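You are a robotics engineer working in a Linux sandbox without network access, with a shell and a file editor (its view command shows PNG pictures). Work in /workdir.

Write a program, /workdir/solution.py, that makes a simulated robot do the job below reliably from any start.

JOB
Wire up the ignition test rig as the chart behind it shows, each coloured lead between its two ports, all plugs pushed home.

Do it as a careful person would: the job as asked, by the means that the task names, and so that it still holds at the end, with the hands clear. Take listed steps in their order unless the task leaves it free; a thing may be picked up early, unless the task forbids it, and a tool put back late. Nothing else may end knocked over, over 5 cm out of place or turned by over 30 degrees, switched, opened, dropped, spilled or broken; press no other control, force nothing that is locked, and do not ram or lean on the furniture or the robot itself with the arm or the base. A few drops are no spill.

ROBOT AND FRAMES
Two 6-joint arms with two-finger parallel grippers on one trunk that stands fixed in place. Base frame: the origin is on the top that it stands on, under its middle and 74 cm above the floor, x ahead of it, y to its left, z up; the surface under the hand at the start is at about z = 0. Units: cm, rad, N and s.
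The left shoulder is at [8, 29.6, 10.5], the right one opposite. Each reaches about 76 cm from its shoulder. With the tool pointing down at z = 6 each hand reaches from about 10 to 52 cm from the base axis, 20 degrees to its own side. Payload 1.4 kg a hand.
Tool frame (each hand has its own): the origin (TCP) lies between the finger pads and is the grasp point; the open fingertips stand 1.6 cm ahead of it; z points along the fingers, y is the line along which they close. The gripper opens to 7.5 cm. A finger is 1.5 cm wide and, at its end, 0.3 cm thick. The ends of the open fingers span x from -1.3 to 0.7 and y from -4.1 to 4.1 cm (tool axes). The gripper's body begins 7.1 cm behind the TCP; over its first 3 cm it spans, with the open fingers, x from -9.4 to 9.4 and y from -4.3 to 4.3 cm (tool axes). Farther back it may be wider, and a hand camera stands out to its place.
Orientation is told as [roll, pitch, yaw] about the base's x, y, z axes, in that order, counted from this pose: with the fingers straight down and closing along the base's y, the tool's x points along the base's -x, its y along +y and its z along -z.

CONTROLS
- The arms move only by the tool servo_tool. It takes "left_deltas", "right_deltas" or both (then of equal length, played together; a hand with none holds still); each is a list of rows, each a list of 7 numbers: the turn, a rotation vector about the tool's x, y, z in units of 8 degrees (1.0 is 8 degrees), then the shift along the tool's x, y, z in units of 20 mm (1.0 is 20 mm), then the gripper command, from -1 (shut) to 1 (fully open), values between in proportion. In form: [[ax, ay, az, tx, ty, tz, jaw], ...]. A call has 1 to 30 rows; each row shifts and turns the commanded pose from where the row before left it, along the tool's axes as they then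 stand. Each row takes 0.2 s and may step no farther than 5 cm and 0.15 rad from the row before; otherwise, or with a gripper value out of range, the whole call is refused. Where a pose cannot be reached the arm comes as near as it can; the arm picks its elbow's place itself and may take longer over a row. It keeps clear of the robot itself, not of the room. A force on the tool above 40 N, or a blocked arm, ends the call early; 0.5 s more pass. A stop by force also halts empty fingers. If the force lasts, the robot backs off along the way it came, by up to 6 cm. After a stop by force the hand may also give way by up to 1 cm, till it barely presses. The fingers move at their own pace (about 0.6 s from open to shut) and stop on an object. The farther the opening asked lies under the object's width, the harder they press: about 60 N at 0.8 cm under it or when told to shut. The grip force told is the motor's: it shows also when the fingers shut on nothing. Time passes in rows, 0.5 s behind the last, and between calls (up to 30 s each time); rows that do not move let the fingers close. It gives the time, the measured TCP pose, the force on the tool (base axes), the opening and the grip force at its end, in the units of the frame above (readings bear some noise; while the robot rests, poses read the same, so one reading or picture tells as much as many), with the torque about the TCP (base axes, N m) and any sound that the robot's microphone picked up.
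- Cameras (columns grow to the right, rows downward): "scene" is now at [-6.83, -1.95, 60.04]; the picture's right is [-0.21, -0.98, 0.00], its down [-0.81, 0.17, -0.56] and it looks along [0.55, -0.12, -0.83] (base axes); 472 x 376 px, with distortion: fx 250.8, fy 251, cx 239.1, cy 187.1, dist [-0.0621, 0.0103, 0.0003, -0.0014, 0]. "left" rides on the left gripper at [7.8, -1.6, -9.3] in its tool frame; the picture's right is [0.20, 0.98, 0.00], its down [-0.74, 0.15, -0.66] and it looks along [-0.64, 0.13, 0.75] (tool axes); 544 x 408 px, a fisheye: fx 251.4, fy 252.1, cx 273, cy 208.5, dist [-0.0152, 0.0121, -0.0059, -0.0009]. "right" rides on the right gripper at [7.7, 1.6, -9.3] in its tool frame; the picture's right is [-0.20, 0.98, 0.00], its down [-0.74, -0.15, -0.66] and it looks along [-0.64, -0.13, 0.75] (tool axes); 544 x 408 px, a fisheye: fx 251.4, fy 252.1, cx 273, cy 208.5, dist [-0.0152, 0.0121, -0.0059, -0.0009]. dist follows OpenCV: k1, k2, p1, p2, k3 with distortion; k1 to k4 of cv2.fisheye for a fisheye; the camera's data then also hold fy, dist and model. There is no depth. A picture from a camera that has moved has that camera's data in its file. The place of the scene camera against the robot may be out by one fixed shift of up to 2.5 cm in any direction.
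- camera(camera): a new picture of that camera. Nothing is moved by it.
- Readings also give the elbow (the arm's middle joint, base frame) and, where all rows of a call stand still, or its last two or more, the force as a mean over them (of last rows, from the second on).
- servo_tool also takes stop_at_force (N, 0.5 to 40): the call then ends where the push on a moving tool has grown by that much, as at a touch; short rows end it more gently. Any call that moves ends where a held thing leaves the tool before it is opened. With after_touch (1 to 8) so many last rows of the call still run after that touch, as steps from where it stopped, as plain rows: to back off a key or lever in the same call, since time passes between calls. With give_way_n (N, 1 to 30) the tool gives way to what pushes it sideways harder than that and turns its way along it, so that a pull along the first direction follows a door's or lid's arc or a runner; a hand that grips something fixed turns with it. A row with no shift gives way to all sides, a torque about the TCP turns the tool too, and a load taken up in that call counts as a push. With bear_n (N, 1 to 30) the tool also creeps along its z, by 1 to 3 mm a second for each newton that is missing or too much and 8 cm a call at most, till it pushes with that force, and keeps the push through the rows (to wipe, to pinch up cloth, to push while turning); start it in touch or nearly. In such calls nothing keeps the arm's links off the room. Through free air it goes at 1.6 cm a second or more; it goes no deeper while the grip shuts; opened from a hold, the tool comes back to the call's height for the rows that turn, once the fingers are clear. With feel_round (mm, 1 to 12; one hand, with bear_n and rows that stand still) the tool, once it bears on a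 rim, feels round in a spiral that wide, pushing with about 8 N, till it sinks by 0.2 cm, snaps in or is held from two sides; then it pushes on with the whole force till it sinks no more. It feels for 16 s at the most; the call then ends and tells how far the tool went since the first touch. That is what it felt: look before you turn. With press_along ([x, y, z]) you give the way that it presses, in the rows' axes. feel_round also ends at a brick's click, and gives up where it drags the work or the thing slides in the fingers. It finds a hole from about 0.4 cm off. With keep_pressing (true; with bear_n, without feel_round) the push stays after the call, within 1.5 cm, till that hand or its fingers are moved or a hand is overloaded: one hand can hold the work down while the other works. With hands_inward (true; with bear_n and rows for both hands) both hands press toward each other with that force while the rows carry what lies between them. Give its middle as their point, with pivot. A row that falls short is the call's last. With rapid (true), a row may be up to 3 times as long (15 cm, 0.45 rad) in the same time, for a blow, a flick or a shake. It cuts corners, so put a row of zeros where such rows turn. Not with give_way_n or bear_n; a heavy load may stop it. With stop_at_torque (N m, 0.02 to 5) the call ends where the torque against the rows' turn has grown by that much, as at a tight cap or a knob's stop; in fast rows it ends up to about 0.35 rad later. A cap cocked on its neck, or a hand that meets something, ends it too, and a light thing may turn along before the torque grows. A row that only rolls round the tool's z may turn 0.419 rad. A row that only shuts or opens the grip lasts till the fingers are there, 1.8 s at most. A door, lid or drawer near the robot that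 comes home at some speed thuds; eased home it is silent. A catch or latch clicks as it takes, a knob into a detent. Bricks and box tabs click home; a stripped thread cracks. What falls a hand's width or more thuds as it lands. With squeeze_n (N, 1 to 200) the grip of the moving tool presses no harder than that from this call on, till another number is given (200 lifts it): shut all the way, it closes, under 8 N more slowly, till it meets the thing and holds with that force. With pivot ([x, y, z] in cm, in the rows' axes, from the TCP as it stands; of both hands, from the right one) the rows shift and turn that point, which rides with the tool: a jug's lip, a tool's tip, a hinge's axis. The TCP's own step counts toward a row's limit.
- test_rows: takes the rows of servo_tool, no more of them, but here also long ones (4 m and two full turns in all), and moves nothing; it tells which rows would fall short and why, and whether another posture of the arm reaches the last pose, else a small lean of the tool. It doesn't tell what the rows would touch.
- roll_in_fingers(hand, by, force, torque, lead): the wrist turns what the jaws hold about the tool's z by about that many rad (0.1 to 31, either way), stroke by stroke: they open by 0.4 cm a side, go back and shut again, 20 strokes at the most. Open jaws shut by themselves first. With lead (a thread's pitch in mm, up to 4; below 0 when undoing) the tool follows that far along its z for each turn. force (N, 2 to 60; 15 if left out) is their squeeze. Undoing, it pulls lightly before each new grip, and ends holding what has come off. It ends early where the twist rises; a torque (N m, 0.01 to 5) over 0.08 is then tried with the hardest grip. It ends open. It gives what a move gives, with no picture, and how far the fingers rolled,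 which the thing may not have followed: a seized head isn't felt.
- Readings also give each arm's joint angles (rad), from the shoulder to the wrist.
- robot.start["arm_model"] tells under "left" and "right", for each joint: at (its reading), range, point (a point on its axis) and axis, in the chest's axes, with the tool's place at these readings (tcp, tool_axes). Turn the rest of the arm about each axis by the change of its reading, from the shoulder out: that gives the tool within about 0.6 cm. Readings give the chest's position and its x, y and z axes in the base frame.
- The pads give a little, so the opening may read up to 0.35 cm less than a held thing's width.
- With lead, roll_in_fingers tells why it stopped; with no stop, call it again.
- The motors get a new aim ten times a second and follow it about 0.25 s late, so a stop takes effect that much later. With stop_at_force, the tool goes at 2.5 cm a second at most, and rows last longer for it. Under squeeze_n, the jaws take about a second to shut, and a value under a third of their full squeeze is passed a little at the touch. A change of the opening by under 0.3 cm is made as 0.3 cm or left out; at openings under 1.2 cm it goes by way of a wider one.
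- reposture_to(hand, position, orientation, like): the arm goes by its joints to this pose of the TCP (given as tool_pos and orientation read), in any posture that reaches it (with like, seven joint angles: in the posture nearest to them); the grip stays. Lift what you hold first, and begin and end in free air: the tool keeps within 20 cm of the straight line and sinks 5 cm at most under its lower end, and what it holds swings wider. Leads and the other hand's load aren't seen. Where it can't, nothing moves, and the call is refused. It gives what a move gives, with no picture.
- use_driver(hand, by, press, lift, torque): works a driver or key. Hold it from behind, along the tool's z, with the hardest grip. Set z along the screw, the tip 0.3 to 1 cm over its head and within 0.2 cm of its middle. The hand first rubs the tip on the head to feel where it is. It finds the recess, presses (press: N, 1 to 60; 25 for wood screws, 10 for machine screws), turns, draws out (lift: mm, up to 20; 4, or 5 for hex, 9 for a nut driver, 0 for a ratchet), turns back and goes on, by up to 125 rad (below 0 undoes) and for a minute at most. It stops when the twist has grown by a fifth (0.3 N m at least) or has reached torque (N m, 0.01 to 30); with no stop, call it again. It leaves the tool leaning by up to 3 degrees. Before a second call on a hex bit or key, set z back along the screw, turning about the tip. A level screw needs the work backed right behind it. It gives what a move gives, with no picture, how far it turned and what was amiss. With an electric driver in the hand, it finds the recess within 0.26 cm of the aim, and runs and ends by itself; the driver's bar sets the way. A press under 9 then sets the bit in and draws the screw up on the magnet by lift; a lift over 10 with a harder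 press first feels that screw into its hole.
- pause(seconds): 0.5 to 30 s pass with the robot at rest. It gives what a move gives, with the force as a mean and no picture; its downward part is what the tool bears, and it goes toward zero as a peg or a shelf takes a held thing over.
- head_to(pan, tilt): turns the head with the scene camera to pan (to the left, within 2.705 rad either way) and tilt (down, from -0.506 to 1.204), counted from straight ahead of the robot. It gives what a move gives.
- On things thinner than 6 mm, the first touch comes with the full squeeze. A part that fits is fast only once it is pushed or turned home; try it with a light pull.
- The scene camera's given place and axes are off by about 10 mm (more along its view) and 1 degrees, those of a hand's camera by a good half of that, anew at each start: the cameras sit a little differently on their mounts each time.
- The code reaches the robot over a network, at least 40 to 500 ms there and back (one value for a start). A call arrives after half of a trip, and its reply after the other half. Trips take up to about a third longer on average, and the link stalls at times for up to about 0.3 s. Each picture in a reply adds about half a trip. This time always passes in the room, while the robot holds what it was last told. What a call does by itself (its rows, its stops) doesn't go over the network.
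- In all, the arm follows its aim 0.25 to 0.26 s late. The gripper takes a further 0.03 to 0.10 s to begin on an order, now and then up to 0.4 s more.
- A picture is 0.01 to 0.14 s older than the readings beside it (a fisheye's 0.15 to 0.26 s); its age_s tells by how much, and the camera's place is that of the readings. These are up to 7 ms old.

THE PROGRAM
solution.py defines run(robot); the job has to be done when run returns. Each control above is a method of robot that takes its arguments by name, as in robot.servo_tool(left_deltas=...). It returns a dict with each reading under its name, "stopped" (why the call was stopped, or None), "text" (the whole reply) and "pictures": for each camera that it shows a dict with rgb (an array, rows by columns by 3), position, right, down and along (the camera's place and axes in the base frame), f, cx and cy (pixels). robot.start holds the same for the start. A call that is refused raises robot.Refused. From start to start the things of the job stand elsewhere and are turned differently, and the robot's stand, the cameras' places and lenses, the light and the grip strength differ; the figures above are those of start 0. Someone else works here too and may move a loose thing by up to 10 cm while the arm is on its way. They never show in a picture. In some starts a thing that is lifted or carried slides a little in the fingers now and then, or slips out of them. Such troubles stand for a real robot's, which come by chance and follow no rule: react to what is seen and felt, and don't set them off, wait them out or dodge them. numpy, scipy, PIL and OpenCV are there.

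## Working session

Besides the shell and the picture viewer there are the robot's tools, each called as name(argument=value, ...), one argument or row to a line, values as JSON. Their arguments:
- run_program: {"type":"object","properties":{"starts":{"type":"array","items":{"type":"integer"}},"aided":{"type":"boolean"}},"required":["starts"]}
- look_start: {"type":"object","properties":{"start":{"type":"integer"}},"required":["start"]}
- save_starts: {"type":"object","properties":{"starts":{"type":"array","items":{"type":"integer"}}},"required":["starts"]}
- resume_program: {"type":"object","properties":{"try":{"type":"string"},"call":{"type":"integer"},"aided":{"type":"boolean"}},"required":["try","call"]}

Start 0 reads:
clock: 0.0
left_tool_pos: [29.94, 24.27, 13.8]
left_orientation: [0.0, 0.003, -0.001]
left_wrist_force: [-0.2, 0.5, 0.3]
left_torque: [0.01, 0.0, -0.02]
left_opening: 7.49
left_grip_force: 0.1
left_joint angles: [0.199, 0.066, 0.0, 1.707, 1.372, 1.569, 0.197]
left_elbow: [9.68, 29.31, 36.78]
right_tool_pos: [39.84, -29.78, 13.08]
right_orientation: [0.004, -0.002, 0.0]
right_wrist_force: [-1.2, 0.8, -0.3]
right_torque: [0.01, 0.01, -0.01]
right_opening: 7.49
right_grip_force: 0.0
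right_joint angles: [0.005, 0.435, 0.0, 1.271, 1.435, 1.567, 0.005]
right_elbow: [19.09, -29.9, 34.39]
chest position: [-0.0, -0.01, 10.5]
chest axes: [[1.0, 0.0, 0.0], [0.0, 1.0, 0.0], [0.0, 0.0, 1.0]]
head pan, tilt: [-0.209, 0.974]
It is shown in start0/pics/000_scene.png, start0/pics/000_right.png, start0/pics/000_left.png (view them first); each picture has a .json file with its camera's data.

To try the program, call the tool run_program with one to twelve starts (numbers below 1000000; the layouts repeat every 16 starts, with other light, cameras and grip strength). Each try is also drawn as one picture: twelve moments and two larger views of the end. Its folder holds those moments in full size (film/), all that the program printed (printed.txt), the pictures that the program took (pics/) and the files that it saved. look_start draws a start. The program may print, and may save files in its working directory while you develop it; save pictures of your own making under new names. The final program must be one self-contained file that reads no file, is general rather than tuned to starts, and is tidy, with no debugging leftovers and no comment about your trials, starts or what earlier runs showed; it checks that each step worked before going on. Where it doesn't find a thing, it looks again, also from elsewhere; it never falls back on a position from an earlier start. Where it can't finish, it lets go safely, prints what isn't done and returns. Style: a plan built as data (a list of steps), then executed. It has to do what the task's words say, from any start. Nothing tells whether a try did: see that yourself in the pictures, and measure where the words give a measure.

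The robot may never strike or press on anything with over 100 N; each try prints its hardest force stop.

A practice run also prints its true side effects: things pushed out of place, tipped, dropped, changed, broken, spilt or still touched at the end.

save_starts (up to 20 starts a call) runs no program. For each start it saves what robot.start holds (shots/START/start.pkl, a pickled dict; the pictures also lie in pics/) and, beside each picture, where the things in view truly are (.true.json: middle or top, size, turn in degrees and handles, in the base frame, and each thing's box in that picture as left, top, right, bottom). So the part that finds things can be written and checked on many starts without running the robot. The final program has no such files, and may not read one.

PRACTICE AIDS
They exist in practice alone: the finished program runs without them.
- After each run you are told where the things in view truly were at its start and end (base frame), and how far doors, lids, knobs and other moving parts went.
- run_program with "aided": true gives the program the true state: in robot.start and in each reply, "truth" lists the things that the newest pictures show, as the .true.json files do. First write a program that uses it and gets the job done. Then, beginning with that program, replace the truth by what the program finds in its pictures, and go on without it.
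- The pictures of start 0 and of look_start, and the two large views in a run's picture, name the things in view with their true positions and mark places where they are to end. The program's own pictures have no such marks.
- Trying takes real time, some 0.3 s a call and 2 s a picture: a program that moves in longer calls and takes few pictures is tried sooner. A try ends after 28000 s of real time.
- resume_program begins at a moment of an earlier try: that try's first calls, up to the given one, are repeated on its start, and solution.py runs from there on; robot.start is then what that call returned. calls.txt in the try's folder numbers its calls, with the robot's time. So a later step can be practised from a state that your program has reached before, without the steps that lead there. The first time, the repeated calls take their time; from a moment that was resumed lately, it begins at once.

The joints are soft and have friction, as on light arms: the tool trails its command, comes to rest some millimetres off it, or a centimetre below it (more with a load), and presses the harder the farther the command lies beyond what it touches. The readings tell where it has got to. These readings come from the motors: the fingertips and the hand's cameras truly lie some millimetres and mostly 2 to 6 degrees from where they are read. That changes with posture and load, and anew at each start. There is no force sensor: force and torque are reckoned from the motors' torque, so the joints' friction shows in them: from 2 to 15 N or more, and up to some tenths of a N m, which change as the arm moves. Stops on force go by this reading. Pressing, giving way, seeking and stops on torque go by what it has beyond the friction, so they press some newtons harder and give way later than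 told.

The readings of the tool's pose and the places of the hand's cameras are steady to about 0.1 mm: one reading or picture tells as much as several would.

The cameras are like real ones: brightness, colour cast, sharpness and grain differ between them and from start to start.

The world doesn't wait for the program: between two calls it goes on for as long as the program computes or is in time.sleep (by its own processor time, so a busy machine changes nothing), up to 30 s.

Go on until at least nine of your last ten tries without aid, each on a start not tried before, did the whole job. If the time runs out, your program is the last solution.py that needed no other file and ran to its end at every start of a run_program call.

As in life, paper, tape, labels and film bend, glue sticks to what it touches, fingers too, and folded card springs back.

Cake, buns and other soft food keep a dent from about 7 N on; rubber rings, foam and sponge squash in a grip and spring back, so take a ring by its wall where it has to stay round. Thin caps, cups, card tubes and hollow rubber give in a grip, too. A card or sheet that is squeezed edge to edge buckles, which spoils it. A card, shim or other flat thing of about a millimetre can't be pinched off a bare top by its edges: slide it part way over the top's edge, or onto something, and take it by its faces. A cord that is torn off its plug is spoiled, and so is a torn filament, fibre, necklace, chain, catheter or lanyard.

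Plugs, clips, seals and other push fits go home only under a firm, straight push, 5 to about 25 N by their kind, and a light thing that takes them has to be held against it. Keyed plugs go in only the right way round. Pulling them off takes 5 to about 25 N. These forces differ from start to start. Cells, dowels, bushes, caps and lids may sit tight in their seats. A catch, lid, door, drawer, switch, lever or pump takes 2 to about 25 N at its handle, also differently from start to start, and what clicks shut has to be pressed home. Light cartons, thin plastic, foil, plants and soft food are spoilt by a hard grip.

```bash
cd /workdir; ls -laR . | head -50; cat start0/pics/*.json; nproc; free -g; python3 -V
```

```text
.:
total 16
drwxr-xr-x  4 agent agent 4096 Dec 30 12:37 .
drwxr-xr-x 22 root  root  4096 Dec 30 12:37 ..
drwxr-xr-x  2 agent agent 4096 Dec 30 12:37 pics
drwxr-xr-x  3 agent agent 4096 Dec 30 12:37 start0

./pics:
total 8
drwxr-xr-x 2 agent agent 4096 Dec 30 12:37 .
drwxr-xr-x 4 agent agent 4096 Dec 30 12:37 ..

./start0:
total 12
drwxr-xr-x 3 agent agent 4096 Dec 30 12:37 .
drwxr-xr-x 4 agent agent 4096 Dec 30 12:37 ..
drwxr-xr-x 2 agent agent 4096 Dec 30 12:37 pics

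./start0/pics:
total 852
drwxr-xr-x 2 agent agent   4096 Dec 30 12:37 .
drwxr-xr-x 3 agent agent   4096 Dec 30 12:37 ..
-rw-r--r-- 1 agent agent    271 Jan  1  1970 000_left.json
-rw-r--r-- 1 agent agent 248756 Jan  1  1970 000_left.png
-rw-r--r-- 1 agent agent    273 Jan  1  1970 000_right.json
-rw-r--r-- 1 agent agent 311255 Jan  1  1970 000_right.png
-rw-r--r-- 1 agent agent    275 Jan  1  1970 000_scene.json
-rw-r--r-- 1 agent agent 288931 Jan  1  1970 000_scene.png
{"position": [22.27, 22.71, 23.18], "right": [-0.2012, 0.9795, 0.0006], "down": [0.7415, 0.1519, 0.6536], "along": [0.6402, 0.132, -0.7568], "f": 251.4, "cx": 273.0, "cy": 208.5, "fy": 252.1, "dist": [-0.0152, 0.0121, -0.0059, -0.0009], "model": "fisheye", "age_s": 0.21}{"position": [32.06, -28.23, 22.43], "right": [0.2039, 0.979, 0.0033], "down": [0.7377, -0.1558, 0.657], "along": [0.6436, -0.1315, -0.7539], "f": 251.4, "cx": 273.0, "cy": 208.5, "fy": 252.1, "dist": [-0.0152, 0.0121, -0.0059, -0.0009], "model": "fisheye", "age_s": 0.207}{"position": [-6.83, -1.95, 60.04], "right": [-0.2075, -0.9782, 0.0], "down": [-0.8093, 0.1717, -0.5618], "along": [0.5496, -0.1166, -0.8273], "f": 250.8, "cx": 239.1, "cy": 187.1, "fy": 251.0, "dist": [-0.0621, 0.0103, 0.0003, -0.0014, 0], "model": "radial", "age_s": 0.025}2
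               total        used        free      shared  buff/cache   available
Mem:               3           0           3           0           0           3
Swap:              0           0           0
Python 3.13.15
```

View /workdir/start0/pics/000_scene.png

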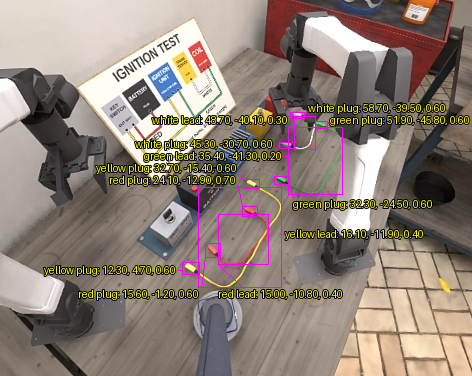

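View /workdir/start0/pics/000_right.png

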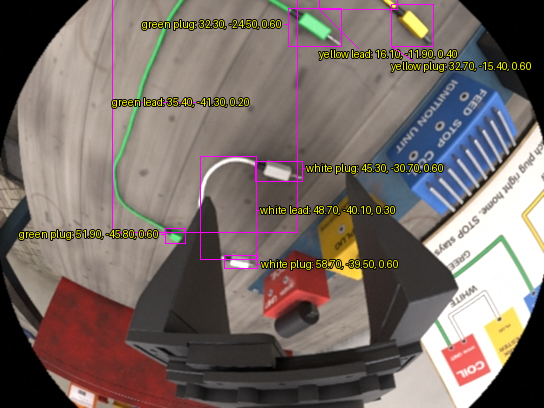

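View /workdir/start0/pics/000_left.png

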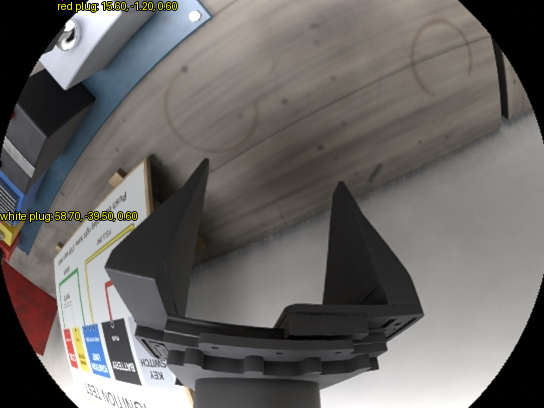

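save_starts(
  starts=[0,1,2,3,4,5,6,7,8,9,10,11,12,13,14,15],
)

```text
shots/0: start.pkl, pics/000_scene.true.json, pics/000_right.true.json, pics/000_left.true.json
shots/1: start.pkl, pics/000_scene.true.json, pics/000_right.true.json, pics/000_left.true.json
shots/2: start.pkl, pics/000_scene.true.json, pics/000_right.true.json, pics/000_left.true.json
shots/3: start.pkl, pics/000_scene.true.json, pics/000_right.true.json, pics/000_left.true.json
shots/4: start.pkl, pics/000_scene.true.json, pics/000_right.true.json, pics/000_left.true.json
shots/5: start.pkl, pics/000_scene.true.json, pics/000_right.true.json, pics/000_left.true.json
shots/6: start.pkl, pics/000_scene.true.json, pics/000_right.true.json, pics/000_left.true.json
shots/7: start.pkl, pics/000_scene.true.json, pics/000_right.true.json, pics/000_left.true.json
shots/8: start.pkl, pics/000_scene.true.json, pics/000_right.true.json, pics/000_left.true.json
shots/9: start.pkl, pics/000_scene.true.json, pics/000_right.true.json, pics/000_left.true.json
shots/10: start.pkl, pics/000_scene.true.json, pics/000_right.true.json, pics/000_left.true.json
shots/11: start.pkl, pics/000_scene.true.json, pics/000_right.true.json, pics/000_left.true.json
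shots/12: start.pkl, pics/000_scene.true.json, pics/000_right.true.json, pics/000_left.true.json
shots/13: start.pkl, pics/000_scene.true.json, pics/000_right.true.json, pics/000_left.true.json
shots/14: start.pkl, pics/000_scene.true.json, pics/000_right.true.json, pics/000_left.true.json
shots/15: start.pkl, pics/000_scene.true.json, pics/000_right.true.json, pics/000_left.true.json
```

```bash
cd /workdir; ls -R shots/0; cat shots/0/pics/000_scene.true.json; echo; python3 -c "
import pickle
d=pickle.load(open('shots/0/start.pkl','rb'))
for k,v in d.items():
    if k=='pictures':
        for c,p in v.items(): print(c,{a:(b.shape if hasattr(b,'shape') and b.ndim>1 else b) for a,b in p.items()})
    else: print(k,repr(v))
"; pip list 2>/dev/null
```

```text
shots/0:
pics
start.pkl

shots/0/pics:
000_left.json
000_left.png
000_left.true.json
000_right.json
000_right.png
000_right.true.json
000_scene.json
000_scene.png
000_scene.true.json
{"time_s": 0.0, "things": [{"name": "red lead", "centre": [15.0, -10.8, 0.4], "corners": [[11.0, -5.6, 0.2], [18.3, -16.2, 0.7], [22.4, -14.5, 0.8], [13.6, -2.4, 0.6]], "top_z": 0.8, "box": [218, 214, 268, 264]}, {"name": "red plug", "centre": [15.6, -1.2, 0.6], "size": [1.2, 1.2, 5.0], "yaw": -58.0, "tilt": 90, "foot_top_z": [0.0, 1.2], "box": [205, 243, 220, 257]}, {"name": "red plug", "centre": [24.1, -12.9, 0.7], "size": [1.2, 1.2, 5.0], "yaw": -45.0, "tilt": 86, "foot_top_z": [-0.1, 1.5], "box": [242, 206, 257, 216]}, {"name": "yellow lead", "centre": [16.1, -11.9, 0.4], "corners": [[10.7, 3.1, 0.6], [6.2, -3.0, 0.2], [24.6, -21.7, 0.2], [31.1, -17.1, 0.6]], "top_z": 0.8, "box": [198, 187, 281, 287]}, {"name": "yellow plug", "centre": [12.3, 4.7, 0.6], "size": [1.2, 1.2, 5.0], "yaw": -45.0, "tilt": 90, "foot_top_z": [0.0, 1.2], "box":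 [182, 262, 199, 274]}, {"name": "yellow plug", "centre": [32.7, -15.4, 0.6], "size": [1.2, 1.2, 5.0], "yaw": -46.0, "tilt": 90, "foot_top_z": [0.0, 1.2], "box": [243, 179, 259, 188]}, {"name": "green lead", "centre": [35.4, -41.3, 0.2], "corners": [[25.7, -32.4, 0.2], [44.0, -51.5, 0.2], [50.2, -47.4, 0.6], [30.6, -26.0, 0.6]], "top_z": 0.6, "box": [288, 127, 342, 194]}, {"name": "green plug", "centre": [32.3, -24.5, 0.6], "size": [1.2, 1.2, 5.0], "yaw": -47.0, "tilt": 90, "foot_top_z": [0.0, 1.2], "box": [274, 176, 289, 184]}, {"name": "green plug", "centre": [51.9, -45.8, 0.6], "size": [1.2, 1.2, 5.0], "yaw": -47.0, "tilt": 90, "foot_top_z": [0.0, 1.2], "box": [315, 121, 327, 128]}, {"name": "white lead", "centre": [48.7, -40.1, 0.3], "corners": [[44.1, -32.6, 0.6], [43.0, -36.1, 0.2], [54.6, -43.8, 0.2], [57.4, -41.4, 0.6]], "top_z": 0.6, "box": [294, 116, 315, 149]}, {"name": "white plug", "centre": [45.3, -30.7, 0.6], "size": [1.2, 1.2, 5.0], "yaw": -33.0, "tilt": 90, "foot_top_z": [0.0, 1.2], "box": [279, 142, 294, 148]}, {"name": "white plug", "centre": [58.7, -39.5, 0.6], "size": [1.2, 1.2, 5.0], "yaw": -33.0, "tilt": 90, "foot_top_z": [0.0, 1.2], "box": [290, 112, 304, 118]}]}
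stopped None
text 'clock: 0.0\nleft_tool_pos: [29.94, 24.27, 13.8]\nleft_orientation: [0.0, 0.003, -0.001]\nleft_wrist_force: [-0.2, 0.5, 0.3]\nleft_torque: [0.01, 0.0, -0.02]\nleft_opening: 7.49\nleft_grip_force: 0.1\nleft_joint angles: [0.199, 0.066, 0.0, 1.707, 1.372, 1.569, 0.197]\nleft_elbow: [9.68, 29.31, 36.78]\nright_tool_pos: [39.84, -29.78, 13.08]\nright_orientation: [0.004, -0.002, 0.0]\nright_wrist_force: [-1.2, 0.8, -0.3]\nright_torque: [0.01, 0.01, -0.01]\nright_opening: 7.49\nright_grip_force: 0.0\nright_joint angles: [0.005, 0.435, 0.0, 1.271, 1.435, 1.567, 0.005]\nright_elbow: [19.09, -29.9, 34.39]\nchest position: [-0.0, -0.01, 10.5]\nchest axes: [[1.0, 0.0, 0.0], [0.0, 1.0, 0.0], [0.0, 0.0, 1.0]]\nhead pan, tilt: [-0.209, 0.974]'
clock 0.0
left_tool_pos [29.94, 24.27, 13.8]
left_orientation [0.0, 0.003, -0.001]
left_wrist_force [-0.2, 0.5, 0.3]
left_torque [0.01, 0.0, -0.02]
left_opening 7.49
left_grip_force 0.1
left_joint angles [0.199, 0.066, 0.0, 1.707, 1.372, 1.569, 0.197]
left_elbow [9.68, 29.31, 36.78]
right_tool_pos [39.84, -29.78, 13.08]
right_orientation [0.004, -0.002, 0.0]
right_wrist_force [-1.2, 0.8, -0.3]
right_torque [0.01, 0.01, -0.01]
right_opening 7.49
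right_grip_force 0.0
right_joint angles [0.005, 0.435, 0.0, 1.271, 1.435, 1.567, 0.005]
right_elbow [19.09, -29.9, 34.39]
chest position [-0.0, -0.01, 10.5]
chest axes [[1.0, 0.0, 0.0], [0.0, 1.0, 0.0], [0.0, 0.0, 1.0]]
head pan, tilt [-0.209, 0.974]
scene {'position': array([-6.83, -1.95, 60.04]), 'right': array([-0.2075, -0.9782,  0.    ]), 'down': array([-0.8093,  0.1717, -0.5618]), 'along': array([ 0.5496, -0.1166, -0.8273]), 'f': 250.8, 'cx': 239.1, 'cy': 187.1, 'fy': 251.0, 'dist': array([-0.0621,  0.0103,  0.0003, -0.0014,  0.    ]), 'model': 'radial', 'age_s': 0.025, 'rgb': (376, 472, 3)}
right {'position': array([ 32.06, -28.23,  22.43]), 'right': array([0.2039, 0.979 , 0.0033]), 'down': array([ 0.7377, -0.1558,  0.657 ]), 'along': array([ 0.6436, -0.1315, -0.7539]), 'f': 251.4, 'cx': 273.0, 'cy': 208.5, 'fy': 252.1, 'dist': array([-0.0152,  0.0121, -0.0059, -0.0009]), 'model': 'fisheye', 'age_s': 0.207, 'rgb': (408, 544, 3)}
left {'position': array([22.27, 22.71, 23.18]), 'right': array([-2.012e-01,  9.795e-01,  6.000e-04]), 'down': array([0.7415, 0.1519, 0.6536]), 'along': array([ 0.6402,  0.132 , -0.7568]), 'f': 251.4, 'cx': 273.0, 'cy': 208.5, 'fy': 252.1, 'dist': array([-0.0152,  0.0121, -0.0059, -0.0009]), 'model': 'fisheye', 'age_s': 0.21, 'rgb': (408, 544, 3)}
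arm_model {'left': {'at': [0.19897, 0.06702, 0.0, 1.70641, 1.37148, 1.56957, 0.19722], 'range': [[-2.58309, 3.01942], [-1.53589, 2.05949], [0.0, 0.0], [0.03491, 3.05433], [-1.53589, 1.53589], [0.03491, 3.10669], [-2.05949, 2.05949]], 'point': [[6.0, 30.0, -4.09], [7.96, 29.6, 0.0], [7.96, 29.6, 0.0], [9.69, 29.25, 26.34], [34.4, 24.27, 27.29], [38.25, 23.5, 19.88], [34.37, 24.28, 16.36]], 'axis': [[0.0, 0.0, -1.0], [0.1976, 0.9803, 0.0], [0.0, 0.0, 0.0], [0.1976, 0.9803, 0.0], [0.1976, 0.9803, 0.0], [0.9803, -0.1976, -0.0032], [0.0033, 0.0005, 1.0]], 'slides': [False, False, False, False, False, False, False], 'tcp': [29.92, 24.28, 3.28], 'tool_axes': [[-1.0, 0.0016, 0.0033], [0.0016, 1.0, -0.0005], [-0.0033, -0.0005, -1.0]]}, 'right': {'at': [0.00436, 0.43494, 0.0, 1.27043, 1.43484, 1.56818, 0.00524], 'range': [[-2.58309, 3.01942], [-1.53589, 2.05949], [0.0, 0.0], [0.03491, 3.05433], [-1.53589, 1.53589], [0.03491, 3.10669], [-2.05949, 2.05949]], 'point': [[6.0, -30.0, -4.09], [8.0, -29.99, 0.0], [8.0, -29.99, 0.0], [19.12, -29.94, 23.95], [44.2, -29.83, 26.61], [48.17, -29.81, 19.21], [44.22, -29.82, 15.68]], 'axis': [[0.0, 0.0, 1.0], [-0.0044, 1.0, 0.0], [0.0, 0.0, 0.0], [-0.0044, 1.0, 0.0], [-0.0044, 1.0, 0.0], [-1.0, -0.0044, -0.0016], [0.0015, 0.0027, -1.0]], 'slides': [False, False, False, False, False, False, False], 'tcp': [39.84, -29.78, 2.57], 'tool_axes': [[-1.0, 0.0009, -0.0015], [0.0009, 1.0, 0.0027], [0.0015, 0.0027, -1.0]]}}
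```

```bash
cd /workdir; mkdir -p view; python3 -c "
import pickle,numpy as np,cv2
for g in range(4):
    ims=[]
    for s in range(4*g,4*g+4):
        d=pickle.load(open(f'shots/{s}/start.pkl','rb'))
        im=cv2.resize(d['pictures']['scene']['rgb'][:,:,::-1],None,fx=2,fy=2,interpolation=cv2.INTER_CUBIC)
        cv2.putText(im,str(s),(10,30),0,1,(0,0,255),2)
        ims.append(im)
    cv2.imwrite(f'view/sc{g}.png',np.vstack([np.hstack(ims[:2]),np.hstack(ims[2:])]))
"
```

```text
(no output)
```

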